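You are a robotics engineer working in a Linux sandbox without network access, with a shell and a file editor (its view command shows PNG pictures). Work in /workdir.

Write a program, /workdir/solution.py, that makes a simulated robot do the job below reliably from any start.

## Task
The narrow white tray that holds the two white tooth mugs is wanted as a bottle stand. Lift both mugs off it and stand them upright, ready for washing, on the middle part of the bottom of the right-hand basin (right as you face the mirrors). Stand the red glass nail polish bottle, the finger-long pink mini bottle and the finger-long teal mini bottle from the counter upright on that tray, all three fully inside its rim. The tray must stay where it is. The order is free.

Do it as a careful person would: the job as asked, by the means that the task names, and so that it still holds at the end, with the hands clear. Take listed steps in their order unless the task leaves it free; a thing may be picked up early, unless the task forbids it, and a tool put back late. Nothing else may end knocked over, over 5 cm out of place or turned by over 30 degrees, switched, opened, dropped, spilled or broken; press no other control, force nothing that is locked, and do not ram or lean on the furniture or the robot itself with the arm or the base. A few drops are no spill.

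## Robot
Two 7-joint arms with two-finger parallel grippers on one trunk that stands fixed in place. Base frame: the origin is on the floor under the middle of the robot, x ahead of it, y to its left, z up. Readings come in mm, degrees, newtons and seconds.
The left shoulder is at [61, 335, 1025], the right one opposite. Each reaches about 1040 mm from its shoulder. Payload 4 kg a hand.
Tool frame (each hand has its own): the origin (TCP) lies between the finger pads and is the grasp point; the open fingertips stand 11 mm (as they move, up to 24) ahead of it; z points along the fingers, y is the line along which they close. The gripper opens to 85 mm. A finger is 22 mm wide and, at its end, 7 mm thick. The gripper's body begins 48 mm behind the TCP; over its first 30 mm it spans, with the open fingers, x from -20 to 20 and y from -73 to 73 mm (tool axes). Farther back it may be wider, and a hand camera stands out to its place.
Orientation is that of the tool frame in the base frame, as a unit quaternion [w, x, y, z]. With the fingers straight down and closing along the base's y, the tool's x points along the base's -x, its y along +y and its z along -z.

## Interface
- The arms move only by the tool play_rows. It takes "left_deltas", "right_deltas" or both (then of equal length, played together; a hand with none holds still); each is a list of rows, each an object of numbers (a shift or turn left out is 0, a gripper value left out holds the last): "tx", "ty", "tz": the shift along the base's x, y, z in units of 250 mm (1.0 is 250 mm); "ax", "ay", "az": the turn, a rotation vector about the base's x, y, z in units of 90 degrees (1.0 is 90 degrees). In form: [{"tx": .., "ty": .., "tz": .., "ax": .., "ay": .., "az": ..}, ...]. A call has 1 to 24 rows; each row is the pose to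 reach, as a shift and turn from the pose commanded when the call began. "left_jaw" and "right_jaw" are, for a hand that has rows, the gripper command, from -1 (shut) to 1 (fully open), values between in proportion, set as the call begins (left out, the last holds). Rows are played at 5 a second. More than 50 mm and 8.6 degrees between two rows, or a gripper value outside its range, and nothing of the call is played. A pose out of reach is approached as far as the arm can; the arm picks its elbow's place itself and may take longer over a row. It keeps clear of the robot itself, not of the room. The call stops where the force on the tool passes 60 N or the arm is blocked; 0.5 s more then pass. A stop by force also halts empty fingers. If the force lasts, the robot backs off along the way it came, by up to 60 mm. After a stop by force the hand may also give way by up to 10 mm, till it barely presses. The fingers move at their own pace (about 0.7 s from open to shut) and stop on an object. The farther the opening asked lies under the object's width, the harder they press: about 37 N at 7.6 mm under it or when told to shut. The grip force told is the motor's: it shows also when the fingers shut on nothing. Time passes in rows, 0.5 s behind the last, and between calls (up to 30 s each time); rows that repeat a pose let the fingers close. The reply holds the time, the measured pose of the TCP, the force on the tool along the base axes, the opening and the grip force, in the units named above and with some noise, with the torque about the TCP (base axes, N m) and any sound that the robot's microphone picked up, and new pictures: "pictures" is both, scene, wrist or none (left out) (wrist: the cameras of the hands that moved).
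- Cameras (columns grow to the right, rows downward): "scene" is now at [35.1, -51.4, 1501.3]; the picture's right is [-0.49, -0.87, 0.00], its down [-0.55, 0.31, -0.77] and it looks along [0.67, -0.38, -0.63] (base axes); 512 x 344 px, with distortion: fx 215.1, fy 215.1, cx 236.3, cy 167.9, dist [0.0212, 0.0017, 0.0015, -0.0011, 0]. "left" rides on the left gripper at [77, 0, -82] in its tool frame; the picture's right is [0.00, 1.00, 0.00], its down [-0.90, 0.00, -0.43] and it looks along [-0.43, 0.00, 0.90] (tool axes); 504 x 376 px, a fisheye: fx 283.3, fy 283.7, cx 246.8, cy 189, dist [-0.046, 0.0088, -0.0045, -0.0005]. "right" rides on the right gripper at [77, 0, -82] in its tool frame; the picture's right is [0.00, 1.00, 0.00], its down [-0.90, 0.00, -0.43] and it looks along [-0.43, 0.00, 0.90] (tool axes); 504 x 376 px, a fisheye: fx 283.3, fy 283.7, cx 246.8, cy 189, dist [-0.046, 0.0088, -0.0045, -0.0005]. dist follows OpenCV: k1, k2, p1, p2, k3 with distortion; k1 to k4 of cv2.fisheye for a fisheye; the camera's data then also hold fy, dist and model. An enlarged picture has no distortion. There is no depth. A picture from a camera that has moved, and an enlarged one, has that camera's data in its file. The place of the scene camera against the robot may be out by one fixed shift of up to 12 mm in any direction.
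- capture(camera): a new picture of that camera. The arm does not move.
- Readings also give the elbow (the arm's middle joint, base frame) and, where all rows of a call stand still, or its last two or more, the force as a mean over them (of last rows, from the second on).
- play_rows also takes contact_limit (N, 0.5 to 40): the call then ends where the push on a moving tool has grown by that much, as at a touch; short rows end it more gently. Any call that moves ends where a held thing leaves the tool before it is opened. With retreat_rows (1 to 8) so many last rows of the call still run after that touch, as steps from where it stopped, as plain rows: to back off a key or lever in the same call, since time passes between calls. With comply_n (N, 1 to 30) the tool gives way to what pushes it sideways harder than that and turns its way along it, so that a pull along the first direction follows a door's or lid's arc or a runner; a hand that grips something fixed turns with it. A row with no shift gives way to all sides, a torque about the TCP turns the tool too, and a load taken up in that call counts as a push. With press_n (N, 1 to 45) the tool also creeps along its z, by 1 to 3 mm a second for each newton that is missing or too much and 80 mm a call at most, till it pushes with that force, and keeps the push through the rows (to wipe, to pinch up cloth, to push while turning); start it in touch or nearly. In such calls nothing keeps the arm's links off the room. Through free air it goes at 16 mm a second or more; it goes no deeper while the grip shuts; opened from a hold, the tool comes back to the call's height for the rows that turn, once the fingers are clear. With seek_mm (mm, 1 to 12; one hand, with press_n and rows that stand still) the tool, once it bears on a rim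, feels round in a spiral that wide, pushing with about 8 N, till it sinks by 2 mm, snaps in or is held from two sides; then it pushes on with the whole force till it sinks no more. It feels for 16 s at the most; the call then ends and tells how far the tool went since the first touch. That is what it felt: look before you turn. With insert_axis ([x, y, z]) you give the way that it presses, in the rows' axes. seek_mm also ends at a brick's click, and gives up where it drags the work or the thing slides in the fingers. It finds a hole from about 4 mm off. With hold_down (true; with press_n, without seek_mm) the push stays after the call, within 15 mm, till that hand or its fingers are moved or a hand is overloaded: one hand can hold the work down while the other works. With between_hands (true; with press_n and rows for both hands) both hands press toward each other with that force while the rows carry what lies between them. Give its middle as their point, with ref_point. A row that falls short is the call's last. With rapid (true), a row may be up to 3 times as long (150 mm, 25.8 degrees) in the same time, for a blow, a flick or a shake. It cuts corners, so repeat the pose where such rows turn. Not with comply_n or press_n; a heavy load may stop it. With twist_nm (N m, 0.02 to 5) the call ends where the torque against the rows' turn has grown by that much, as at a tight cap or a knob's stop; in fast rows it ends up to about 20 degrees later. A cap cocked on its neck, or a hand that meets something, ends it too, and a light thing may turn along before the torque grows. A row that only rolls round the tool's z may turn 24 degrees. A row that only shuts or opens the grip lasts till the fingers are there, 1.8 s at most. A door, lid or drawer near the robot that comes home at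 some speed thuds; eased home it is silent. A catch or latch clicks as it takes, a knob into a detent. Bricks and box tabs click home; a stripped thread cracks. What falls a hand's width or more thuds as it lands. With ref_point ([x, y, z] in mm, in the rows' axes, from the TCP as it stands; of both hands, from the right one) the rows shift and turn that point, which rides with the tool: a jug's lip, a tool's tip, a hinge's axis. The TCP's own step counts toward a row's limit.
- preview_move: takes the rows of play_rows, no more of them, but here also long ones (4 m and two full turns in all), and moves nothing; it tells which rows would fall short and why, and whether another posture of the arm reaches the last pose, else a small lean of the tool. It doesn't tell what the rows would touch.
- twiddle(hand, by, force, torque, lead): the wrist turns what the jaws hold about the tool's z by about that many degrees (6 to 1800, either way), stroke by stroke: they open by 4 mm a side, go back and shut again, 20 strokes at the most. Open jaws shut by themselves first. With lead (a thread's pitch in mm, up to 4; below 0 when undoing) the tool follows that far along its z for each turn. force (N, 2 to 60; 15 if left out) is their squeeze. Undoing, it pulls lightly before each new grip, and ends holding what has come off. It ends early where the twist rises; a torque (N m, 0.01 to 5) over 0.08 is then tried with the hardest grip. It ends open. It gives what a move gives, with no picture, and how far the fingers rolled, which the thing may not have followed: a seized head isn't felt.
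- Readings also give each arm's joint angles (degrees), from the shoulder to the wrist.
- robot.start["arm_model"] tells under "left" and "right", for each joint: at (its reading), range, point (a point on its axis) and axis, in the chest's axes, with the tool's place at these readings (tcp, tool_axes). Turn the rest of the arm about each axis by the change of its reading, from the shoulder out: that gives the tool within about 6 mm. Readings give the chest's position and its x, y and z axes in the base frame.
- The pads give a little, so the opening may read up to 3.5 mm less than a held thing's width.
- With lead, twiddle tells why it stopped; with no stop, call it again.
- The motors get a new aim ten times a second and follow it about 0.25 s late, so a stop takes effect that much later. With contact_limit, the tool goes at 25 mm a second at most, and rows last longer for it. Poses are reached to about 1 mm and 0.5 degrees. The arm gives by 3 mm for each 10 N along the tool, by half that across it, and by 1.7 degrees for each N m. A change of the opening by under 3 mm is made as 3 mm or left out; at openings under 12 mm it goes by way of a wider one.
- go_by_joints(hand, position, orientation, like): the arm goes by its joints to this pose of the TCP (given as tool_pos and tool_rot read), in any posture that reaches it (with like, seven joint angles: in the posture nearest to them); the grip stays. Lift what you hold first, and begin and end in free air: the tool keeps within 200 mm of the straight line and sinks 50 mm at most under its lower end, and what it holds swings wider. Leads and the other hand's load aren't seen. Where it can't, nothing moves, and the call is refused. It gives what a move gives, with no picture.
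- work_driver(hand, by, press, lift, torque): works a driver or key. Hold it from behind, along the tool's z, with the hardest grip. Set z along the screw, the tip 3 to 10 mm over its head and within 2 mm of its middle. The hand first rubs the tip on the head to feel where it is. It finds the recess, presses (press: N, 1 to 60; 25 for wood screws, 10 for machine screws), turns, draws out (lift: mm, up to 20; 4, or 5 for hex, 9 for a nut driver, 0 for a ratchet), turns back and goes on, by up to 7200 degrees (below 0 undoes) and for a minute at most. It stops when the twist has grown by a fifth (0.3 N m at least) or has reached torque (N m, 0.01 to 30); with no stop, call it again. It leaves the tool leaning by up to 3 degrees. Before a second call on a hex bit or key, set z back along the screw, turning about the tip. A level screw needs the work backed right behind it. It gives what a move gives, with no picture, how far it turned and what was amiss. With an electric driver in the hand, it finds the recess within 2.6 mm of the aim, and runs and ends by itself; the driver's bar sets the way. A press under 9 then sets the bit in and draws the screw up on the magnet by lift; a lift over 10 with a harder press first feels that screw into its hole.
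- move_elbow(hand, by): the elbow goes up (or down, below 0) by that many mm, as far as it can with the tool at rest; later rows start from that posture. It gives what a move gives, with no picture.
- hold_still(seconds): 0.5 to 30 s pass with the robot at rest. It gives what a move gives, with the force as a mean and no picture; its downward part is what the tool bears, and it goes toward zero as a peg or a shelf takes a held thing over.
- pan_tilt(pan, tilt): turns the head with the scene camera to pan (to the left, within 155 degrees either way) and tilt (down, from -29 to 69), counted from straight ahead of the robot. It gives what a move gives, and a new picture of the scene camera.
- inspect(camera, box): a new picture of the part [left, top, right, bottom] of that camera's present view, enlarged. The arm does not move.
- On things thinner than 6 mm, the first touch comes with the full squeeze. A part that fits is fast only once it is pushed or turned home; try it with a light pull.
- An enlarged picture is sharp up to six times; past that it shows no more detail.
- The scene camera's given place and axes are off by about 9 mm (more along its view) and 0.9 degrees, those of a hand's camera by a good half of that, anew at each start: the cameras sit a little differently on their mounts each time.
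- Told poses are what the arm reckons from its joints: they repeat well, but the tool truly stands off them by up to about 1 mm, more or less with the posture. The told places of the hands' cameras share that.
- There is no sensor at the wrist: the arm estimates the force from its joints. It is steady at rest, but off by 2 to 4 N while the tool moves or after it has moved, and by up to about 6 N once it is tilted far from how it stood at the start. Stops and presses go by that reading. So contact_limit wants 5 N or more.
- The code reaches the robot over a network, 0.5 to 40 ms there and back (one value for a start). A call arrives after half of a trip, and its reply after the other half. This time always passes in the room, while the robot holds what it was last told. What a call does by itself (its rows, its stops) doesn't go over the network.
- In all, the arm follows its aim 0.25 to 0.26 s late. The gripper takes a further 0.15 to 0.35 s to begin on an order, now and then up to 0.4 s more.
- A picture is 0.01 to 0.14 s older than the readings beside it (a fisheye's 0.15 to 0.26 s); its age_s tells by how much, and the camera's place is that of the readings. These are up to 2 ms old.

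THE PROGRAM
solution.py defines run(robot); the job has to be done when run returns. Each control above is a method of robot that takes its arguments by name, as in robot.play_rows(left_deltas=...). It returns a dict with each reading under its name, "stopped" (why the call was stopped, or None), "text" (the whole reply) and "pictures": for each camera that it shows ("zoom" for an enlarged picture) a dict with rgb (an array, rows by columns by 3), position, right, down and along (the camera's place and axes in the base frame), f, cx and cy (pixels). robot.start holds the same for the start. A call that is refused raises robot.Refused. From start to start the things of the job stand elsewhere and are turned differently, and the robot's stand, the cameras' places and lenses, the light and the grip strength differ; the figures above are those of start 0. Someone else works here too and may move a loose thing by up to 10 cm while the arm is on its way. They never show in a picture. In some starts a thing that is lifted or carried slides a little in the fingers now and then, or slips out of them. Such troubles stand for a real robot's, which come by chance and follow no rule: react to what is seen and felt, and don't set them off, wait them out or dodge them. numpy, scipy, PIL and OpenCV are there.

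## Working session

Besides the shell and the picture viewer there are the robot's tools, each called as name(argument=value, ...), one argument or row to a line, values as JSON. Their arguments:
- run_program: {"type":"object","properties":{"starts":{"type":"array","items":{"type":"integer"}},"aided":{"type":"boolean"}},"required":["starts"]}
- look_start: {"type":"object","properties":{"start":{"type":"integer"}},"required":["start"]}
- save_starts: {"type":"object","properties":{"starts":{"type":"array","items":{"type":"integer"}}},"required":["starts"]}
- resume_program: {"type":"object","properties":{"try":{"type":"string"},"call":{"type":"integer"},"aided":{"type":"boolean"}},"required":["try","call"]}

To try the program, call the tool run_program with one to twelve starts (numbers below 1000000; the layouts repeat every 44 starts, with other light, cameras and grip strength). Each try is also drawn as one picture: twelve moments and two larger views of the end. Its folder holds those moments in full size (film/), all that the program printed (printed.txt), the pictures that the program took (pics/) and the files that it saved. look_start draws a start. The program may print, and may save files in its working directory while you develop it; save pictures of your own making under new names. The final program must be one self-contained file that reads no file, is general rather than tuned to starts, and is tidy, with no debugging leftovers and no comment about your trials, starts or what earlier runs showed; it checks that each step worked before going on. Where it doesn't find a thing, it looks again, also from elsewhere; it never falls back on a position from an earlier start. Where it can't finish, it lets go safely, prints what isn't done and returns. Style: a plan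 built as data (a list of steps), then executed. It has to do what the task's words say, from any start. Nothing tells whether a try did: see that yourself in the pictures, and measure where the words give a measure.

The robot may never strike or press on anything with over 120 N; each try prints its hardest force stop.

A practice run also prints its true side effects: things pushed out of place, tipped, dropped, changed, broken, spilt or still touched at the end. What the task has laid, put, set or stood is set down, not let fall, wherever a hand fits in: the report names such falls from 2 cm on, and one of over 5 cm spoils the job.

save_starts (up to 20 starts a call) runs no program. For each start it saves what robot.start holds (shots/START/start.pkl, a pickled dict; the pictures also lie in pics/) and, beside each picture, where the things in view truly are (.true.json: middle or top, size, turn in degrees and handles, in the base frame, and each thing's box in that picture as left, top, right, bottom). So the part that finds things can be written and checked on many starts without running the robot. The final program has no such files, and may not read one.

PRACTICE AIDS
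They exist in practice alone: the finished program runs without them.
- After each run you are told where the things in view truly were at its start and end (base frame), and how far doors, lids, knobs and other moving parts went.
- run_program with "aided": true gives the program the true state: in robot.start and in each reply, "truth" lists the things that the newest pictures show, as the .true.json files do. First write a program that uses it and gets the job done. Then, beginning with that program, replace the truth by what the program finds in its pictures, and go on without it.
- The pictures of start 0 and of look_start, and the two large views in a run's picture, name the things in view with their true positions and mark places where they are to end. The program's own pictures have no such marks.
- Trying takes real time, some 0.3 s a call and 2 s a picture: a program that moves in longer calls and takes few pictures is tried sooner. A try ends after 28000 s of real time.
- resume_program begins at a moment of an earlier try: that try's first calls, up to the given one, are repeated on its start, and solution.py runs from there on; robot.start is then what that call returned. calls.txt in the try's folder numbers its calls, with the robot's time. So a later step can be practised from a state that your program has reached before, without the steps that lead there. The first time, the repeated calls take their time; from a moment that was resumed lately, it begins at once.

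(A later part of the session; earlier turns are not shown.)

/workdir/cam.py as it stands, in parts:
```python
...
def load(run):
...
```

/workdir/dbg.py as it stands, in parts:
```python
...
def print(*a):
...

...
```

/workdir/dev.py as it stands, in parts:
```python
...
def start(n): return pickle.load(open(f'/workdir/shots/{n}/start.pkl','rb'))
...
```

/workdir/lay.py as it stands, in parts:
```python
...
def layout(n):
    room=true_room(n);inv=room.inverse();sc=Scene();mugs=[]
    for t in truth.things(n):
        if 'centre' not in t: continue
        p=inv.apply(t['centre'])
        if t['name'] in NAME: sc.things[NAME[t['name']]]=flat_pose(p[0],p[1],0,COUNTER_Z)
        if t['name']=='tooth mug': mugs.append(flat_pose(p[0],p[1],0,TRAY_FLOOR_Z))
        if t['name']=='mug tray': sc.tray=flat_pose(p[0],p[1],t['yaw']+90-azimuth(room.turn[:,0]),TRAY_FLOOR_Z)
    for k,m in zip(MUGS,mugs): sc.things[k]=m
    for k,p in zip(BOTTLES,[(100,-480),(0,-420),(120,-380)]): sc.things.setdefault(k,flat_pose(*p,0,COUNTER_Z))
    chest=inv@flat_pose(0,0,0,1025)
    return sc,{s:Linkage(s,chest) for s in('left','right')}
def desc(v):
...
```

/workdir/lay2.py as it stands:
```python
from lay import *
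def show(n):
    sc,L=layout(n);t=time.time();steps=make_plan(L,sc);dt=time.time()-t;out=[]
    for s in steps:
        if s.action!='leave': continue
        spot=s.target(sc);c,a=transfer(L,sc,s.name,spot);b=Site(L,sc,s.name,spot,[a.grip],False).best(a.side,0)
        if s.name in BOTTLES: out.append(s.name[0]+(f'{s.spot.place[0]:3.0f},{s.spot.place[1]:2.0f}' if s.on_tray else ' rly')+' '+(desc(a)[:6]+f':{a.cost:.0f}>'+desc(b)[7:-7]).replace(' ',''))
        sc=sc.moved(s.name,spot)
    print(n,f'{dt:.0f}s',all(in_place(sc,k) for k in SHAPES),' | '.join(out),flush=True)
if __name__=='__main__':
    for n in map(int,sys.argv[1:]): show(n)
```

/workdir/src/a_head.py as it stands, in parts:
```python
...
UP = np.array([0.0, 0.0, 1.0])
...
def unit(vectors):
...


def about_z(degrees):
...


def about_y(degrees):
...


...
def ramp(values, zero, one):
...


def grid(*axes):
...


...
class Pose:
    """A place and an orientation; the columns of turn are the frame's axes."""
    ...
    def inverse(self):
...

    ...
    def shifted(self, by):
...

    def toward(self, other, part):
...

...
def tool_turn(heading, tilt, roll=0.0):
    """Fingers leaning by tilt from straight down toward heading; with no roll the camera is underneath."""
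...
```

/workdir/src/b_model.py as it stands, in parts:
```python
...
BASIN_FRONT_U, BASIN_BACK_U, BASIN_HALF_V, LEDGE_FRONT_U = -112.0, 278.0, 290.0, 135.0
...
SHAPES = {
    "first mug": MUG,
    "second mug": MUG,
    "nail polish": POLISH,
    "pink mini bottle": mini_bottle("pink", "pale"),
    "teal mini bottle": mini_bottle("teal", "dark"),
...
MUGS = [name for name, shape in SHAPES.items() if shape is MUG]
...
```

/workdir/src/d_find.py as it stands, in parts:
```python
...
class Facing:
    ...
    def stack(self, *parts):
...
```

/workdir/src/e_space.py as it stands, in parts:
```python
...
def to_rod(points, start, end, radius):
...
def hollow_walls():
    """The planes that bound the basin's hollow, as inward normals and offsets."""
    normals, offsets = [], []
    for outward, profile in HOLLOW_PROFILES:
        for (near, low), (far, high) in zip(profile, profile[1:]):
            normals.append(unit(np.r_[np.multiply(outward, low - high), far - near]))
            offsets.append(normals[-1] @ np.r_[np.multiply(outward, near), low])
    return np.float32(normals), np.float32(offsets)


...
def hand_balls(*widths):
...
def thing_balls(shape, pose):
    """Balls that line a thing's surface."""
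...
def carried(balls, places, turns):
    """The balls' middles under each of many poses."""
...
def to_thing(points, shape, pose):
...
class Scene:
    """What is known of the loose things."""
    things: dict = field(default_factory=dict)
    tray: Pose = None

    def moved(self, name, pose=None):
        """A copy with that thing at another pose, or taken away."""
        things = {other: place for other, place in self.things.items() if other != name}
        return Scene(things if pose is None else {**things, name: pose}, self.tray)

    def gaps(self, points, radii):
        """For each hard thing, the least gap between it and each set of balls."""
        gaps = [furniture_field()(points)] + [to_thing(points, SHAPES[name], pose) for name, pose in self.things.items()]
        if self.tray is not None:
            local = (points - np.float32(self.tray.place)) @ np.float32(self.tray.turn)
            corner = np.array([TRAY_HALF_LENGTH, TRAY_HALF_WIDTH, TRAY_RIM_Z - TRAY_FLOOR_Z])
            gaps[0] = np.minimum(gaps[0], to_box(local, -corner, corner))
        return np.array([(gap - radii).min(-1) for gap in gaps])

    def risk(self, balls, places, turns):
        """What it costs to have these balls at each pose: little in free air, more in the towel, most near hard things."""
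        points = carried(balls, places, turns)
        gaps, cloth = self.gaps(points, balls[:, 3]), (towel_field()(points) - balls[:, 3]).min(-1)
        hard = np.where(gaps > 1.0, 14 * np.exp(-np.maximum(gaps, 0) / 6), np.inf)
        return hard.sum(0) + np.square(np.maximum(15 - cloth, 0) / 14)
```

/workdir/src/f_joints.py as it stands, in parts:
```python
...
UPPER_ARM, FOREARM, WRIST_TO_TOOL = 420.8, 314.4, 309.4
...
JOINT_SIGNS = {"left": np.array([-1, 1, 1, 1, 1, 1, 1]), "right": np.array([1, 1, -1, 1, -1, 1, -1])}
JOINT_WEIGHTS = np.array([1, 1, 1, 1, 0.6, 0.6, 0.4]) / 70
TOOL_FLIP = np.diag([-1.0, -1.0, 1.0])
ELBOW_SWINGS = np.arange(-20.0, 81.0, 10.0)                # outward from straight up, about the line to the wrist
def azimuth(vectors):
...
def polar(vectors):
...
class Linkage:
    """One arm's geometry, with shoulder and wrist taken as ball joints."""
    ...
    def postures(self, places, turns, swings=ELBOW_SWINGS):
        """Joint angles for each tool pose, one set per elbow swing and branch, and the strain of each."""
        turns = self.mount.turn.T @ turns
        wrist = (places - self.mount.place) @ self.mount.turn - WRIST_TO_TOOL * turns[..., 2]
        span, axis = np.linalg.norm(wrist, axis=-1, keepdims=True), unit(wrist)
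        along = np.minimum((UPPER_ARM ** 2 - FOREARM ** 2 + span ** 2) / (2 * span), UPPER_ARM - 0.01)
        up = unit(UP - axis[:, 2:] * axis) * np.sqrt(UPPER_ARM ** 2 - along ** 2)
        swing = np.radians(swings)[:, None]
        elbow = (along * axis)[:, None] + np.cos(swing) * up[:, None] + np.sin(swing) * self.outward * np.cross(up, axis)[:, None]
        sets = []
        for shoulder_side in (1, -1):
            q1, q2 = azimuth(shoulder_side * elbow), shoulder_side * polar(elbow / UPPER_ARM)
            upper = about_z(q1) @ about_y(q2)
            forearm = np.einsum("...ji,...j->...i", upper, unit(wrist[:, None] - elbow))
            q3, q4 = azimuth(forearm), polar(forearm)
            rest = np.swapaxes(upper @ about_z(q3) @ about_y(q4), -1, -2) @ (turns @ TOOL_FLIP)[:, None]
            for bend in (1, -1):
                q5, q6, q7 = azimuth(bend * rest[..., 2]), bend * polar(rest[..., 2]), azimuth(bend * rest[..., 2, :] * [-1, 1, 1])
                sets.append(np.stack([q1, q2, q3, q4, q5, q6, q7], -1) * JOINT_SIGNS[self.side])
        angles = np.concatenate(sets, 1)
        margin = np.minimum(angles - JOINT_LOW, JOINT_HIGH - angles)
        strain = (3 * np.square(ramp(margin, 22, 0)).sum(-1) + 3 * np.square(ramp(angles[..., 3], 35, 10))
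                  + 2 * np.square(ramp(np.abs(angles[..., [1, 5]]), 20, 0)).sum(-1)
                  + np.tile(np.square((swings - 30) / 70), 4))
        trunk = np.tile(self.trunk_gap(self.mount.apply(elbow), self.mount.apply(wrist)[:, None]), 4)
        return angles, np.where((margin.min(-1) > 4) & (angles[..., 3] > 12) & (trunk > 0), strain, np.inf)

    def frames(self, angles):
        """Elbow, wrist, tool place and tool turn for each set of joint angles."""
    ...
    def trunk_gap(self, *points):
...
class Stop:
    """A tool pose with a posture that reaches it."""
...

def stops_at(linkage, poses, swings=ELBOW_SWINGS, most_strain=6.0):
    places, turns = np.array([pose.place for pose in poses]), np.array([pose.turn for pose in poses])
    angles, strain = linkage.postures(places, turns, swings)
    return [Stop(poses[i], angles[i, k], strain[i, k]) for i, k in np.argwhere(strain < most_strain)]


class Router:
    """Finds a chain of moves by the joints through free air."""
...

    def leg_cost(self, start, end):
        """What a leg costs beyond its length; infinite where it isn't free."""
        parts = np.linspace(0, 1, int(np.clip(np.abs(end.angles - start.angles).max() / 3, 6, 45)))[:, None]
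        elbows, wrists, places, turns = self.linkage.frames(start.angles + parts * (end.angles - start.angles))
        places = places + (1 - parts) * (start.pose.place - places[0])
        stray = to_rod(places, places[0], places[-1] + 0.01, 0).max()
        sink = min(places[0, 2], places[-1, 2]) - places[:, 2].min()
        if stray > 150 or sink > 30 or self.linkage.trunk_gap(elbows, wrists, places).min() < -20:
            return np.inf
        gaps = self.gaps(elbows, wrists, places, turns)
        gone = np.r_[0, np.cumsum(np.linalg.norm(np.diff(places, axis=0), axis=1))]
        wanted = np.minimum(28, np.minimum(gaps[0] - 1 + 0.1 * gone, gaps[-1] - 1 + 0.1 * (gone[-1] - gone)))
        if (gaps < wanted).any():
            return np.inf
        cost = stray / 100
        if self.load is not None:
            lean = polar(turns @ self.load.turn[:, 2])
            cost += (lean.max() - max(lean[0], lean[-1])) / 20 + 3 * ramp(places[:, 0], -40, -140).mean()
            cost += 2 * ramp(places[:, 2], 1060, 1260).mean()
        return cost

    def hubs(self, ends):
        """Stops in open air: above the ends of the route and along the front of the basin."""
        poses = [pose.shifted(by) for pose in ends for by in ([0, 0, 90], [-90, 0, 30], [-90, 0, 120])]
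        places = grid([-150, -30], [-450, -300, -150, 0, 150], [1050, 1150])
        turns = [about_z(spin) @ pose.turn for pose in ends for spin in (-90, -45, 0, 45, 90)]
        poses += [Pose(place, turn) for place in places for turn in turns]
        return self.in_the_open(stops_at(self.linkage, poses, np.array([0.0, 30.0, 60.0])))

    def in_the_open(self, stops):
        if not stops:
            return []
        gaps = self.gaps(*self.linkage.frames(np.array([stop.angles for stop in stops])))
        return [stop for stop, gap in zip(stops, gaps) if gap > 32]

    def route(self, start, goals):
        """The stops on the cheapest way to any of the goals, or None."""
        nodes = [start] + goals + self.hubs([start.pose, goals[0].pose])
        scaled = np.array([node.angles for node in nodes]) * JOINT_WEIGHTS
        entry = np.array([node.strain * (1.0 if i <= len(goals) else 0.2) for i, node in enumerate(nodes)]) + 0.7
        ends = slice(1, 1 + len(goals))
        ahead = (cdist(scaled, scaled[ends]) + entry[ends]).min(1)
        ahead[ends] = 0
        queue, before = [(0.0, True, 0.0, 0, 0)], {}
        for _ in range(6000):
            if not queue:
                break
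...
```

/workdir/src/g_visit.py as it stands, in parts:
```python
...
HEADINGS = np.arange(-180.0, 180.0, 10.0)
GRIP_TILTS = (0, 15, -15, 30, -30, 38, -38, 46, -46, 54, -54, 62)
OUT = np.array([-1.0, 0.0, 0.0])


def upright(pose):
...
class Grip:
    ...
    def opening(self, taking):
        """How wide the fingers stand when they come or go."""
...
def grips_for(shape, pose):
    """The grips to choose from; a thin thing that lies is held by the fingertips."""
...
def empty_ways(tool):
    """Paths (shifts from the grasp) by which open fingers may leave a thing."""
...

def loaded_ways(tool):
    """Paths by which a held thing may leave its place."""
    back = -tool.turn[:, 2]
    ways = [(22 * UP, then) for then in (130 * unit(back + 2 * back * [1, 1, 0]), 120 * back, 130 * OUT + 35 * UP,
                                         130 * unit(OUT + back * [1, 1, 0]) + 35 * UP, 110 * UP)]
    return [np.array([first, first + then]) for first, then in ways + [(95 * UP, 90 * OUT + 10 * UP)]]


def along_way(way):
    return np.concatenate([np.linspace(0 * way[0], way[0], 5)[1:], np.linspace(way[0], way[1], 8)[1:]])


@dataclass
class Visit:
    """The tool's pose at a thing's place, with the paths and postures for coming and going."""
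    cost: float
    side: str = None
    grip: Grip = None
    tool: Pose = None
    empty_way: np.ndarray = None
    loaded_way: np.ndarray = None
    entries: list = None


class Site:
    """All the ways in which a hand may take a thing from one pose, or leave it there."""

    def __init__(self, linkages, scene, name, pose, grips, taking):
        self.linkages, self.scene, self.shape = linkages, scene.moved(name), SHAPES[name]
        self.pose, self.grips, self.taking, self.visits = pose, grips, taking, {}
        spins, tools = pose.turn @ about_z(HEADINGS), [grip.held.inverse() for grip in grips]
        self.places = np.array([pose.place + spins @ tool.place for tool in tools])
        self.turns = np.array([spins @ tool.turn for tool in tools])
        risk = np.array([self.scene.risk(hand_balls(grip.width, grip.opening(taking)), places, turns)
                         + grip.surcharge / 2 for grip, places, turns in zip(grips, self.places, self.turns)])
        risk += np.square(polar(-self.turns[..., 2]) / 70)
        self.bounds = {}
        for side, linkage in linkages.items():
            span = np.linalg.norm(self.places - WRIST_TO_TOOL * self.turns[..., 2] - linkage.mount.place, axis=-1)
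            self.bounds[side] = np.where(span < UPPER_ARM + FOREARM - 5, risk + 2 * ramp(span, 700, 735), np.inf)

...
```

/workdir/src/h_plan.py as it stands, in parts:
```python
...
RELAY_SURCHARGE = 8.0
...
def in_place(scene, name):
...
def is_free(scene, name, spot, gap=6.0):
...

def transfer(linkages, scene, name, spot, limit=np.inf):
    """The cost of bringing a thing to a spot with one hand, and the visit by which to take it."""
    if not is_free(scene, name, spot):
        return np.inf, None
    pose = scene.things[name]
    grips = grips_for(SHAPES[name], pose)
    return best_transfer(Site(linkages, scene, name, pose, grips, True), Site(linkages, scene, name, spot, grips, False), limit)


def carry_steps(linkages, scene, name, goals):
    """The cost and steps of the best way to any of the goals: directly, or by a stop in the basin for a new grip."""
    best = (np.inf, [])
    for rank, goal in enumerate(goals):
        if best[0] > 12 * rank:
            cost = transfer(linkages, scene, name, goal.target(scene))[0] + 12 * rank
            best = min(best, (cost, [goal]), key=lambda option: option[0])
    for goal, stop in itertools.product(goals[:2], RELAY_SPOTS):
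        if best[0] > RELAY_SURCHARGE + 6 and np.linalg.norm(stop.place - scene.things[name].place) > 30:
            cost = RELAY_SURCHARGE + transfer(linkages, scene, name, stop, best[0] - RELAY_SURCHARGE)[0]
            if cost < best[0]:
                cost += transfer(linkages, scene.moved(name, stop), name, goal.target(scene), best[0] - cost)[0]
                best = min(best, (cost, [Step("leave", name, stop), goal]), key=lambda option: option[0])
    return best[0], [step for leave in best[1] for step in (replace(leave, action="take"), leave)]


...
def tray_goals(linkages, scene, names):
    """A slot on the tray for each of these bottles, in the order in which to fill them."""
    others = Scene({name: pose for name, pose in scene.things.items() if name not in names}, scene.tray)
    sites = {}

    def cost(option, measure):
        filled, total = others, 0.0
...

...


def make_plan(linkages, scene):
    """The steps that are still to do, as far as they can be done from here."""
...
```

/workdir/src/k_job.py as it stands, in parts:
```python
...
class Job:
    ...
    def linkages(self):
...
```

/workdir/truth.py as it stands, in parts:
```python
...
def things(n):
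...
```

```bash
cd /workdir && cp -r src src_old1 && python - <<'EOF'
import re
p='src/f_joints.py';s=open(p).read()
old=s[s.index("        sets = []\n"):s.index("        angles = np.concatenate(sets, 1)")]
new='''        sets = {1: [], -1: []}
        for shoulder_side in (1, -1):
            q1, q2 = azimuth(shoulder_side * elbow), shoulder_side * polar(elbow / UPPER_ARM)
            upper = about_z(q1) @ about_y(q2)
            forearm = np.einsum("...ji,...j->...i", upper, unit(wrist[:, None] - elbow))
            q3, q4 = azimuth(forearm), polar(forearm)
            rest = np.swapaxes(upper @ about_z(q3) @ about_y(q4), -1, -2) @ (turns @ TOOL_FLIP)[:, None]
            for bend, found in sets.items():
                q5, q6 = azimuth(bend * rest[..., 2]), bend * polar(rest[..., 2])
                q7 = azimuth(bend * rest[..., 2, :] * [-1, 1, 1])
                found.append(np.stack([q1, q2, q3, q4, q5, q6, q7], -1) * JOINT_SIGNS[self.side])
'''
s=s.replace(old,new).replace("angles = np.concatenate(sets, 1)","angles = np.concatenate(sets[1] + sets[-1], 1)")
s=s.replace('"""Joint angles for each tool pose, one set per elbow swing and branch, and the strain of each."""','"""The sets of joint angles for each tool pose (the wrist bent one way, then the other), and their strain."""')
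old=s[s.index("    def leg_cost("):s.index("    def in_the_open(")]
new='''    def leg_cost(self, start, end):
        """What a leg costs beyond its length; infinite where it isn't free."""
        parts = np.linspace(0, 1, int(np.clip(np.abs(end.angles - start.angles).max() / 3, 6, 45)))[:, None]
        elbows, wrists, places, turns = self.linkage.frames(start.angles + parts * (end.angles - start.angles))
        places = places + (1 - parts) * (start.pose.place - places[0])
        stray = to_rod(places, places[0], places[-1] + 0.01, 0).max()
        sink = min(places[0, 2], places[-1, 2]) - places[:, 2].min()
        if stray > 150 or sink > 30 or self.linkage.trunk_gap(elbows, wrists, places).min() < -20:
            return np.inf
        cost = stray / 100
        if self.load is not None:
            lean = polar(turns @ self.load.turn[:, 2])
            lean = lean.max() - max(lean[0], lean[-1])
            if stray > 90 or lean > 35:
                return np.inf
            cost += lean / 20 + 2 * over_the_edge(places).mean() + 2 * ramp(places[:, 2], 1040, 1240).mean()
        gaps = self.gaps(elbows, wrists, places, turns)
        gone = np.r_[0, np.cumsum(np.linalg.norm(np.diff(places, axis=0), axis=1))]
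        wanted = np.minimum(28, np.minimum(gaps[0] - 1 + 0.1 * gone, gaps[-1] - 1 + 0.1 * (gone[-1] - gone)))
        return np.inf if (gaps < wanted).any() else cost

    def hubs(self, first, last):
        """Stops in open air: near the ends of the route, between them and along the front of the basin."""
        poses = [pose.shifted(by) for pose in (first, last) for by in ([0, 0, 90], [-90, 0, 30], [-90, 0, 120])]
        for part, u, z in itertools.product((0.25, 0.5, 0.75), (-20, 50), (1030, 1090)):
            between = first.toward(last, part)
            poses.append(Pose(np.array([u, between.place[1], z]), between.turn))
        turns = [about_z(spin) @ pose.turn for pose in (first, last) for spin in (-90, -45, 0, 45, 90)]
        if self.load is None:
            turns += [tool_turn(heading, 0) for heading in (0, 90, 180, 270)]
        places = grid([-150, -20], [-450, -300, -150, 0, 150], [1050, 1150])
        poses += [Pose(place, turn) for place in places for turn in turns]
        return self.in_the_open(stops_at(self.linkage, poses, np.array([0.0, 30.0, 60.0])))

'''
s=s.replace(old,new)
s=s.replace('''        nodes = [start] + goals + self.hubs([start.pose, goals[0].pose])
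''','''        nodes = [start] + goals + self.hubs(start.pose, goals[0].pose)
''')
s=s.replace('''def stops_at(''','''def over_the_edge(places):
    """How near a carried thing is to being over the floor, from 0 to 2."""
    return 2 * ramp(places[..., 0], -30, -120)


def joint_distance(some, others):
    return np.linalg.norm((some - others) * np.float32(JOINT_WEIGHTS), axis=-1)


def stops_at(''')
open(p,'w').write(s)

p='src/g_visit.py';s=open(p).read()
s=s[:s.index("def loaded_ways(")]+'''def loaded_ways(tool):
    """Paths by which a held thing may leave its place; all begin straight up."""
    back = -tool.turn[:, 2]
    slants = (unit(back + 2 * back * [1, 1, 0]), back, OUT + 0.3 * UP, unit(OUT + back * [1, 1, 0]) + 0.3 * UP)
    ways = [(LIFT * UP, 125 * slant) for slant in slants]
    ways += [(60 * UP, 70 * UP), (60 * UP, 90 * back), (95 * UP, 90 * OUT + 10 * UP)]
    return [np.array([first, first + then]) for first, then in ways]


def along_ways(ways, start):
    return np.array([np.r_[np.linspace(start, first, 4), np.linspace(first, last, 8)[1:]] for first, last in ways])


@dataclass
class Visit:
    """The tool's pose at a thing's place, with the paths and postures for coming and going."""
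    cost: float
    side: str
    grip: Grip
    tool: Pose
    empty_way: np.ndarray
    loaded_way: np.ndarray
    entries: list
    exit: Stop


class Site:
    """All the ways in which a hand may take a thing from one pose, or leave it there.

    Its tables run over hand, grip, heading and the wrist's bend. Their costs start out as hopeful guesses and
    are worked out one by one, as far as needed.
    """

    def __init__(self, linkages, scene, name, pose, grips, taking):
        self.linkages, self.scene, self.shape = linkages, scene.moved(name), SHAPES[name]
        self.pose, self.grips, self.taking, self.visits = pose, grips, taking, {}
        spins, tools = pose.turn @ about_z(HEADINGS), [grip.held.inverse() for grip in grips]
        self.places = np.array([pose.place + spins @ tool.place for tool in tools])
        self.turns = np.array([spins @ tool.turn for tool in tools])
        risk = np.array([self.scene.risk(hand_balls(grip.width, grip.opening(taking)), places, turns)
                         + grip.surcharge / 2 for grip, places, turns in zip(grips, self.places, self.turns)])
        risk += np.square(polar(-self.turns[..., 2]) / 70)
        for tool in scene.failures:
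            if np.linalg.norm(tool.place - pose.place) < 100:
                risk += 8 * ramp((self.turns * tool.turn).sum((2, 3)), 2.7, 2.95)
        wrists = self.places - WRIST_TO_TOOL * self.turns[..., 2]
        spans = np.array([np.linalg.norm(wrists - linkage.mount.place, axis=-1) for linkage in linkages])
        self.bounds = np.where(spans < UPPER_ARM + FOREARM - 4, risk, np.inf)
        self.known = np.zeros(self.bounds.shape + (2,), bool)

    @functools.cached_property
    def tables(self):
        costs, postures = np.full(self.known.shape, np.inf, np.float32), np.zeros(self.known.shape + (7,), np.float32)
        for hand, linkage in enumerate(self.linkages):
            some = self.bounds[hand] < 60
            if some.any():
                angles, strain = linkage.postures(self.places[some], self.turns[some], ELBOW_SWINGS[1::2])
                angles, strain = angles.reshape(some.sum(), 2, -1, 7), strain.reshape(some.sum(), 2, -1)
                costs[hand, some] = self.bounds[hand, some][:, None] + strain.min(2)
                postures[hand, some] = np.take_along_axis(angles, strain.argmin(2)[..., None, None], 2)[:, :, 0]
        return costs, postures

    def hopes(self):
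        """The table of costs; the more have been worked out, the less is hoped of the rest."""
        tried = len(self.visits)
        return self.tables[0] + np.float32(np.where(self.known, 0, 0.8 + 0.12 * tried if tried < 150 else np.inf))

    def way_costs(self, tool, shifts, balls):
        places = tool.place + shifts
        risk = self.scene.risk(balls, places, tool.turn)
        room = self.scene.gaps(carried(balls, places[:, -1], tool.turn), balls[:, 3]).min(0)
        return np.where(room > 12, 0.5 * risk.mean(1) + 0.3 * risk.max(1) + 2 * risk[:, -1], np.inf)

    def way_postures(self, linkage, tool, shifts, bend):
        """For each way and posture, the joint angles at its end and the strain along it."""
        places = tool.place + np.concatenate([0 * shifts[:, :1], shifts[:, [3, 7, 10]]], 1)
        angles, strain = linkage.postures(places.reshape(-1, 3), np.broadcast_to(tool.turn, (4 * len(places), 3, 3)))
        angles, strain = angles.reshape(len(places), 4, 2, -1, 7)[:, :, bend], strain.reshape(len(places), 4, 2, -1)
        return angles[:, -1], strain[:, :, bend].max(1) + np.square(np.abs(np.diff(angles, axis=1)).max((1, 3)) / 35)

    def work_out(self, hand, index, heading, bend):
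        tool, grip = Pose(self.places[index, heading], self.turns[index, heading]), self.grips[index]
        ways = empty_ways(tool), loaded_ways(tool)
        shifts = along_ways(ways[0], -16 * tool.turn[:, 2]), along_ways(ways[1], LIFT * UP)
        balls = hand_balls(grip.opening(self.taking)), np.r_[hand_balls(grip.width), thing_balls(self.shape, grip.held)]
        costs = [self.way_costs(tool, *each) for each in zip(shifts, balls)]
        points = carried(balls[0], tool.place + shifts[0], tool.turn)
        gaps = (to_thing(points, self.shape, self.pose) - balls[0][:, 3]).min(-1)
        costs[0] += np.where(gaps.min(1) > 2, ramp(gaps[:, -1], 35, 10), np.inf) + 0.02 * np.arange(len(gaps))
        costs[1] += over_the_edge(self.pose.place + shifts[1][:, -1])
        angles, strains = zip(*(self.way_postures(self.linkages[hand], tool, each, bend) for each in shifts))
        totals = [cost[:, None] + 0.5 * strain for cost, strain in zip(costs, strains)]
        total = totals[0].min(0) + totals[1].min(0)
        best = total.argmin()
        picks = [each[:, best].argmin() for each in totals]
        strain = np.maximum(strains[0][picks[0]], strains[1][picks[1]])
        ends = [[Stop(tool.shifted(ways[i][pick][-1]), posture, load) for posture, load in zip(angles[i][pick], strain)]
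                for i, pick in enumerate(picks)]
        coming, going = ends if self.taking else ends[::-1]
        cost = self.bounds[hand, index, heading] + total[best] if strain[best] < 12 else np.inf
        return Visit(cost, self.linkages[hand].side, grip, tool, ways[0][picks[0]], ways[1][picks[1]],
                     [stop for stop in coming if stop.strain < strain[best] + 2], going[best])

    def visit(self, choice):
        if choice not in self.visits:
            self.visits[choice] = self.work_out(*choice)
            self.tables[0][choice], self.known[choice] = self.visits[choice].cost, True
        return self.visits[choice]

    def options(self, extra=0.0):
        """Its visits, the cheapest first."""
        extra = np.zeros(self.known.shape) + extra
        while np.isfinite((totals := self.hopes() + extra).min()):
            choice = np.unravel_index(totals.argmin(), totals.shape)
            if self.known[choice]:
                extra[choice] = np.inf
                yield self.visits[choice]
            self.visit(choice)

    def options_from(self, angles):
        """The same for an arm that has these joint angles and keeps the bend of its wrist."""
        postures = self.tables[1]
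        return self.options(joint_distance(postures, angles) + 8 * (postures[..., 5] * angles[5] < 0))

    def least_bound(self):
        return self.bounds.min()

    def least_cost(self):
        return next((visit.cost for visit in self.options()), np.inf)


def transfers(source, target, limit=np.inf):
    """Costs under limit and pairs of visits with one hand, one grip and one bend of the wrist; the cheapest first."""
    if source.least_bound() + target.least_bound() >= limit:
        return
    way = joint_distance(source.tables[1][:, :, :, None], target.tables[1][:, :, None])
    while (totals := source.hopes()[:, :, :, None] + target.hopes()[:, :, None] + way).min() < limit:
        choice = hand, index, first, last, bend = np.unravel_index(totals.argmin(), totals.shape)
        take, leave = (hand, index, first, bend), (hand, index, last, bend)
        if source.known[take] and target.known[leave]:
            way[choice] = np.inf
            yield float(totals[choice]), source.visit(take), target.visit(leave)
        if np.isfinite(target.visit(leave).cost):
            source.visit(take)


'''
s=s.replace("OUT = np.array([-1.0, 0.0, 0.0])\n","OUT = np.array([-1.0, 0.0, 0.0])\nLIFT = 22.0\n")
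open(p,'w').write(s)

p='src/e_space.py';s=open(p).read()
s=s.replace('''    tray: Pose = None

    def moved''','''    tray: Pose = None
    failures: list = field(default_factory=list)           # tool poses at which something went wrong

    def moved''').replace("return Scene(things if pose is None else {**things, name: pose}, self.tray)","return replace(self, things=things if pose is None else {**things, name: pose})")
open(p,'w').write(s)

p='src/h_plan.py';s=open(p).read()
old=s[s.index("def transfer("):s.index("def carry_steps(")]
new='''def ways_to_bring(linkages, scene, name, spot, limit=np.inf):
    """The ways to bring a thing to a spot with one hand, as costs and pairs of visits; the cheapest first."""
    if is_free(scene, name, spot):
        pose = scene.things[name]
        grips = grips_for(SHAPES[name], pose)
        source, target = (Site(linkages, scene, name, at, grips, at is pose) for at in (pose, spot))
        yield from transfers(source, target, limit)


def bringing_cost(*arguments):
    return next((cost for cost, _, _ in ways_to_bring(*arguments)), np.inf)


'''
s=s.replace(old,new)
s=s.replace("transfer(linkages, scene, name, goal.target(scene))[0]","bringing_cost(linkages, scene, name, goal.target(scene))")
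s=s.replace("transfer(linkages, scene, name, stop, best[0] - RELAY_SURCHARGE)[0]","bringing_cost(linkages, scene, name, stop, best[0] - RELAY_SURCHARGE)")
s=s.replace("transfer(linkages, scene.moved(name, stop), name, goal.target(scene), best[0] - cost)[0]","bringing_cost(linkages, scene.moved(name, stop), name, goal.target(scene), best[0] - cost)")
s=s.replace("if best[0] > RELAY_SURCHARGE + 6 and","if best[0] > RELAY_SURCHARGE + 8 and")
s=s.replace("others = Scene({name: pose for name, pose in scene.things.items() if name not in names}, scene.tray)","others = functools.reduce(Scene.moved, names, scene)")
open(p,'w').write(s)

p='lay.py';s=open(p).read()
s=s.replace("return sc,{s:Linkage(s,chest) for s in('left','right')}","return sc,[Linkage(s,chest) for s in('left','right')]")
s=s[:s.index("if __name__")]
open(p,'w').write(s)
open('lay2.py','w').write('''from lay import *
def show(n,mugs=False):
    sc,L=layout(n);t=time.time();steps=make_plan(L,sc);dt=time.time()-t;out=[]
    for s in steps:
        if s.action!='leave': continue
        spot=s.target(sc);k=0
        for c,a,b in ways_to_bring(L,sc,s.name,spot):
            l=L[a.side=='right'];o=L[a.side=='left']
            links=[(o.mount.place,o.mount.place+UP,55)]
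            r=Router(l,sc.moved(s.name),np.r_[hand_balls(a.grip.width),thing_balls(SHAPES[s.name],a.grip.held)],links,a.grip.held).route(a.exit,b.entries)
            if r or k>4: break
            k+=1
        sup=f's{spot.place[0]-LEDGE_FRONT_U:.0f}' if s.on_tray and spot.place[0]<160 else ''
        out.append(s.name[0]+(f'{s.spot.place[0]:.0f},{s.spot.place[1]:.0f}{sup}' if s.on_tray else '' if s.name in MUGS else 'rly')+' '+(desc(a)[:6]+f':{a.cost:.0f}>{b.cost:.0f}').replace(' ','')+'!'*k+(f'/{len(r)}' if r else 'NOROUTE'))
        sc=sc.moved(s.name,spot)
    print(n,f'{dt:.0f}s','' if all(in_place(sc,k) for k in SHAPES) else 'FAIL',' | '.join(out),flush=True)
if __name__=='__main__':
    for n in map(int,sys.argv[1:]): show(n)
''')
EOF
export OMP_NUM_THREADS=1 OPENBLAS_NUM_THREADS=1; (python lay2.py $(seq 0 2 43) > v/l1.txt 2>&1 &  python lay2.py $(seq 1 2 43) > v/l2.txt 2>&1; wait); sort -n v/l1.txt v/l2.txt
```

```text
0 16s  f Rrt36:6>3/2 | s Lt54:4>5/2 | n-47,9 Rt46:2>3!!!/2 | p0,0 Rt38:3>4/2 | t47,-9s22 Rt30:1>4!!/2
1 11s  s Lt30:3>1/2 | f Rrt36:3>3/2 | n47,9 Rt38:1>2/2 | p0,-9 Rt30:1>3/2 | t-47,9s16 Rt38:1>3/2
2 8s  s Rrt36:5>3/2 | f Lt54:5>5/2 | n47,-9 Rt46:9>8!!/2 | p0,0 Rt46:2>4/2 | t-47,9 Rt30:1>4!/2
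3 9s  s Rt30:3>1/2 | f Rrt36:3>4/2 | n47,-9 Rt38:3>6!!!!!NOROUTE | p0,9 Rt46:1>3/2 | t-47,-9 Rt30:0>2/2
4 13s  s Rt54:11>2/2 | f Lt54:7>6/1 | p0,-9 Rt54:1>8/2 | n-47,9 Rt54:1>7/2 | trly Rt15:1>0!!!!!NOROUTE | t47,9 Lt54:1>14/1
5 10s  s Lrt36:6>3/2 | f Lt46:3>5!!!/2 | prly Rt15:4>0/2 | p47,-9 Lt54:1>7!/2 | t-47,-9 Rt54:1>2/2 | n0,9 Lt62:2>11/2
6 10s  f Lrt27:5>2/2 | s Rrt36:3>3/2 | prly Rt0:1>0/1 | p-47,9 Lt46:1>3/2 | t0,-9 Rt30:1>3/2 | n47,9s24 Rt30:1>6/2
7 7s  s Rrt36:7>3/2 | f Lt46:2>5/1 | p-47,9 Rt46:1>1/2 | n0,-9 Rt62:2>8!/2 | t47,9 Rt54:1>7!!!/2
8 12s  f Rt30:6>1/2 | s Rrt36:8>5!!/2 | p-47,9 Rt38:8>10!/2 | n0,-9 Rt38:1>4!/2 | t47,9 Rt30:0>9/2
9 13s  f Lt38:3>1/2 | s Rrt36:4>5/2 | n-47,9 Rt38:1>3/2 | p0,0 Rt54:1>5!!!!!NOROUTE | t47,-9s24 Rt38:1>3/2
10 12s  f Lrt27:6>3/2 | s Lt46:8>5!/2 | prly Rt15:1>0/2 | p-47,-9 Lt46:2>7/1 | n0,9 Rt54:1>10!!!/2 | trly Rt15:6>0/2 | t47,-9 Rt46:1>3/1
11 8s  f Lt30:3>1/2 | s Lrt27:4>3/2 | nrly Rt15:6>0/2 | n-47,9 Lt30:1>2/1 | p0,0 Rt46:5>9/2 | t47,-9s20 Lt46:1>3/2
12 9s  f Lt38:3>1/2 | s Rrt36:3>3/2 | n-47,0 Rt46:2>2/2 | p0,0 Rt54:1>3/3 | t47,0 Rt38:1>3!!/2
13 25s  f Rrt36:11>2/3 | s Rt46:9>5/2 | p-47,9 Rt46:4>13/4 | t0,-9 Rt54:1>12/2 | n47,9 Rt54:3>11/2
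14 9s  s Lrt36:7>2/2 | f Lt54:4>5!!/2 | p47,-9 Rt46:1>5/3 | t-47,-9 Rt46:1>3/3 | n0,9 Rt38:9>13!/3
15 8s  s Lrt36:6>2/2 | f Lt46:2>5/2 | p47,-9 Rt38:1>3/2 | n-47,9 Rt30:1>2!!!!!NOROUTE | t0,0 Rt30:0>12/2
16 14s  f Lrt27:6>2/2 | s Lt46:7>5/2 | prly Rt15:1>1/2 | p-47,-9 Lt46:2>7/1 | n0,9 Rt54:1>10/2 | trly Rt15:9>0/2 | t47,-9 Lt46:1>3/1
17 8s  s Rrt27:5>2/2 | f Rt46:3>5/2 | p0,-9 Rt54:2>3/2 | n47,9 Rt15:8>14/3 | t-47,9 Rt30:0>3/3
18 9s FAIL f Lrt27:6>3/2 | s Lrt27:4>3/2 | p-47,9 Lt38:1>2/2 | n0,-9 Lt46:1>7/2
19 8s  s Lrt27:5>2/2 | f Lt38:2>5/2 | n47,-9 Rt54:2>2/2 | p-47,-9 Rt54:6>5!!!/2 | t0,9 Rt54:1>22/2
20 10s  s Lt38:8>1/2 | f Lrt27:8>3!/2 | n47,-9 Rt54:1>9!!/2 | p0,9 Rt54:2>15!/2 | t-47,-9s22 Lt54:5>3/2
21 8s  f Lt30:4>1/2 | s Lt38:3>5/2 | n-47,-9 Rt46:1>3!/2 | p0,0 Rt54:2>4/2 | trly Rt15:14>1/2 | t47,9s25 Lt30:1>2/1
22 9s  s Lt30:10>1/2 | f Rt46:3>7!!!!!/2 | p0,9 Rt54:2>6!!/2 | n47,-9 Rt38:1>7!!!/2 | t-47,-9 Rt46:1>9/3
23 9s  f Lrt36:7>3/2 | s Lrt36:5>4/2 | p47,9 Rt54:1>7/3 | t-47,9 Rt54:1>6/2 | n0,-9 Rt46:6>11!!!!!NOROUTE
24 11s  f Rrt36:7>3/2 | s Lt54:4>5/2 | p-47,-9 Rt46:1>3!!!!/2 | t0,9 Rt46:4>8/2 | n47,-9 Rt46:1>10/2
25 14s  s Rrt36:6>2/2 | f Lt54:8>5/2 | n0,-9 Rt46:1>5/2 | p47,9 Rt62:2>15!!!!!NOROUTE | t-47,9 Rt46:1>3/2
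26 14s  f Lrt36:7>2/2 | s Lt54:9>5!/2 | n0,9 Rt54:3>6!!/2 | p-47,-9 Rt54:1>18/3 | t47,-9 Rt46:1>7/2
27 11s  f Rt30:3>1/2 | s Rrt36:7>4/2 | p-47,-9 Rt38:4>10/2 | n0,0 Rt38:1>5/2 | t47,9 Rt30:1>3!!/2
28 17s  f Rrt36:10>2/2 | s Lt54:10>5/2 | n0,9 Rt54:1>5/2 | p-47,-9 Rt54:2>16/2 | t47,-9 Rt38:9>9/3
29 8s  s Rrt27:5>2/2 | f Rt38:3>6!/2 | n47,9 Rt46:1>4/2 | p0,-9 Rt46:1>8/2 | t-47,9 Rt30:0>4/2
30 14s  s Lt38:10>1/2 | f Rt46:3>8!!!/2 | n47,9 Rt46:1>5/2 | p0,0 Rt54:3>17/3 | trly Rt15:0>0/2 | t-47,-9 Lt46:2>5/1
31 13s  f Rrt36:7>2/2 | s Lt54:9>5!/1 | p0,9 Rt54:1>5/3 | n47,-9 Rt46:1>8/2 | t-47,-9 Rt54:2>19/3
32 13s  f Lrt27:6>2/2 | s Lrt36:7>3/2 | prly Rt46:4>6/2 | p-47,-9 Lt46:1>8/1 | n0,9 Lt54:1>9/2 | t47,-9 Lt38:1>10/2
33 10s  f Lt46:7>1/2 | s Lt54:5>6/2 | n0,9 Lt54:4>4/2 | prly Lt8:13>5/2 | p-47,-9 Lt54:1>10/1 | t47,-9 Lt46:1>3/2
34 8s  s Rrt36:7>2/2 | f Lt54:3>5/1 | p0,-9 Rt54:1>5/2 | n-47,9 Rt46:1>6!!!/2 | t47,9 Rt54:2>13/2
35 6s  f Lrt36:5>3/2 | s Lt46:2>5/1 | p-47,9 Rt46:1>2/2 | n0,-9 Rt62:3>7/2 | t47,9 Rt54:2>7!!/2
36 9s  s Lrt27:5>3/2 | f Lt46:3>5!!!!/2 | n47,9 Lt46:2>5/2 | p0,-9 Rt54:1>10/2 | t-47,9 Rt38:1>6/2
37 9s  s Rrt36:8>3/2 | f Rrt36:3>3/2 | prly Rt15:4>1/2 | p47,9 Rt54:2>5/1 | t-47,9 Rt30:1>6!/2 | n0,-9 Rt46:1>11/2
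38 10s  s Lt38:4>1/2 | f Rrt36:4>3/2 | n47,-9 Rt38:2>7/2 | p0,0 Rt30:1>4/2 | t-47,9 Rt30:1>3/2
39 8s  s Lrt36:6>2/2 | f Lt54:3>7!!!!!NOROUTE | p47,9 Rt46:2>4/3 | n0,-9 Rt46:1>7!/2 | t-47,9 Rt38:1>6/2
40 16s  s Rt54:8>2/2 | f Lt54:9>6/2 | prly Rt15:4>1!/2 | p0,-9 Lt54:1>8/2 | nrly Rt15:4>0/1 | n47,9 Lt54:1>15/1 | t-47,9 Rt54:2>3/2
41 8s  s Rrt36:8>2/2 | f Lt54:4>5/1 | p0,-9 Rt46:2>5/2 | n-47,9 Rt46:1>7/2 | t47,9 Rt46:1>11/3
42 8s  f Rrt36:7>2/2 | s Lt54:3>5!!!!!NOROUTE | prly Rt0:1>0/2 | p47,9 Rt46:1>3/2 | t-47,9 Rt62:2>2/2 | n0,-9 Rt46:1>11/2
43 12s  s Lt38:3>1/2 | f Lrt36:8>4!/2 | p47,9 Rt46:6>10/2 | n0,-9 Rt46:2>5/2 | t-47,9s13 Rt46:1>2/2
```

```bash
cd /workdir && cat > lay3.py <<'EOF'
from lay import *
def why(R,start,end):
    parts=np.linspace(0,1,40)[:,None];e,w,p,t=R.linkage.frames(start.angles+parts*(end.angles-start.angles))
    g=R.gaps(e,w,p,t);return f"stray{to_rod(p,p[0],p[-1]+.01,0).max():.0f} lean{polar(t@R.load.turn[:,2]).max():.0f} gaps {g[0]:.0f} {g.min():.0f} {g[-1]:.0f}"
for n in map(int,sys.argv[1:]):
    sc,L=layout(n);steps=make_plan(L,sc)
    for s in steps:
        if s.action!='leave': continue
        spot=s.target(sc)
        c,a,b=next(ways_to_bring(L,sc,s.name,spot))
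        l=L[a.side=='right'];o=L[a.side=='left']
        R=Router(l,sc.moved(s.name),np.r_[hand_balls(a.grip.width),thing_balls(SHAPES[s.name],a.grip.held)],[(o.mount.place,o.mount.place+UP,55)],a.grip.held)
        if not R.route(a.exit,b.entries):
            H=R.hubs(a.exit.pose,b.entries[0].pose)
            print(n,s.name,desc(a),desc(b),a.exit.angles.round(),b.entries[0].angles.round(),a.exit.pose.place.round(),b.entries[0].pose.place.round(),why(R,a.exit,b.entries[0]),len(H),sum(np.isfinite(R.leg_cost(a.exit,h)) for h in H),sum(np.isfinite(R.leg_cost(h,b.entries[0])) for h in H))
        sc=sc.moved(s.name,spot)
EOF
export OMP_NUM_THREADS=1 OPENBLAS_NUM_THREADS=1; (python lay3.py 3 4 9 15 > v/l1.txt 2>&1 &  python lay3.py 23 25 39 42 > v/l2.txt 2>&1; wait); cat v/l1.txt v/l2.txt
```

```text
3 nail polish R t 38u h  -10 c 2.1 s0.4 R t 38u h    2 c 5.9 s0.1 [ 93. -42.  96. 109.  66.  38. 146.] [ 34.  42.  27.  50.  -9.  54. 166.] [ -56. -372.  996.] [ 177.  122. 1103.] stray316 lean23 gaps 45 16 36 1615 128 43
4 teal mini bottle R t 15o h   90 c 1.1 s0.2 R t 15o h  110 c 0.4 s0.1 [150. -56. 146.  32.  13. 100. 101.] [ 21.  52.  23.  36. -33.  98. 101.] [   4. -330.  998.] [ -10.   65. 1012.] stray538 lean51 gaps 37 37 45 1085 143 298
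9 pink mini bottle R t 54o h   70 c 1.0 s0.1 R t 54o h  -25 c 4.5 s0.4 [130. -61. 146.  45. -24.  90. 101.] [ 55.  46.  26.  56.  34.  59. -77.] [  47. -349.  998.] [ 112.  146. 1089.] stray455 lean9 gaps 45 45 45 1386 116 57
15 nail polish R t 30o h   60 c 1.2 s0.1 R t 30o h  -18 c 1.6 s0.1 [129. -57. 146.  35.  -2.  93.  91.] [ 47.  39.  28.  58.   4.  65. -46.] [  12. -476.  996.] [  66.  104. 1066.] stray467 lean27 gaps 45 45 45 1455 213 108
23 nail polish R t 46u h   90 c 5.4 s2.4 R t 46u h   -9 c10.4 s0.1 [127. -64. 135.  50.  -2.  95. -68.] [ 47.  47.  25.  45.  14.  56. 132.] [ -33. -398.  926.] [ 153.  125. 1105.] stray510 lean101 gaps 45 39 45 1384 93 30
25 pink mini bottle R t 62u h   50 c 2.1 s0.1 R t 62u h    5 c14.6 s0.2 [-78.  48. -41.  86. -35.  67. -66.] [62. 42. 30. 83. 65. 20. 82.] [ -78. -395.  998.] [  93.  236. 1044.] stray199 lean68 gaps 45 -65 45 1422 197 53
39 first mug L t 54u h   30 c 2.8 s0.1 L t 54u h -100 c 5.4 s0.0 [ 35.  56. -34.  36.  82.  87.  95.] [ 36.  57.  23.  48. -75.  76. -85.] [ 132.  165. 1094.] [ -18.  -52. 1009.] stray164 lean54 gaps 32 -1 44 666 80 47
39 nail polish R t 46u h  -50 c 0.7 s0.1 R t 46u h   39 c 6.7 s0.1 [ 136.  -44.  137.   80. -100.  -48.  -80.] [ 30.  37.  30.  64. 128. -48.  51.] [  92. -532.  996.] [ 153.  125. 1105.] stray808 lean158 gaps 45 31 37 1428 130 34
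42 second mug L t 46u h   30 c 2.5 s0.2 L t 46u h -100 c 4.6 s0.0 [-144.  -55.  145.   43.   74.   88.   90.] [ 37.  57.  23.  41. -65.  78. -94.] [  84.  137. 1041.] [ -18.  -52. 1009.] stray1280 lean101 gaps 45 -59 45 646 46 47
```

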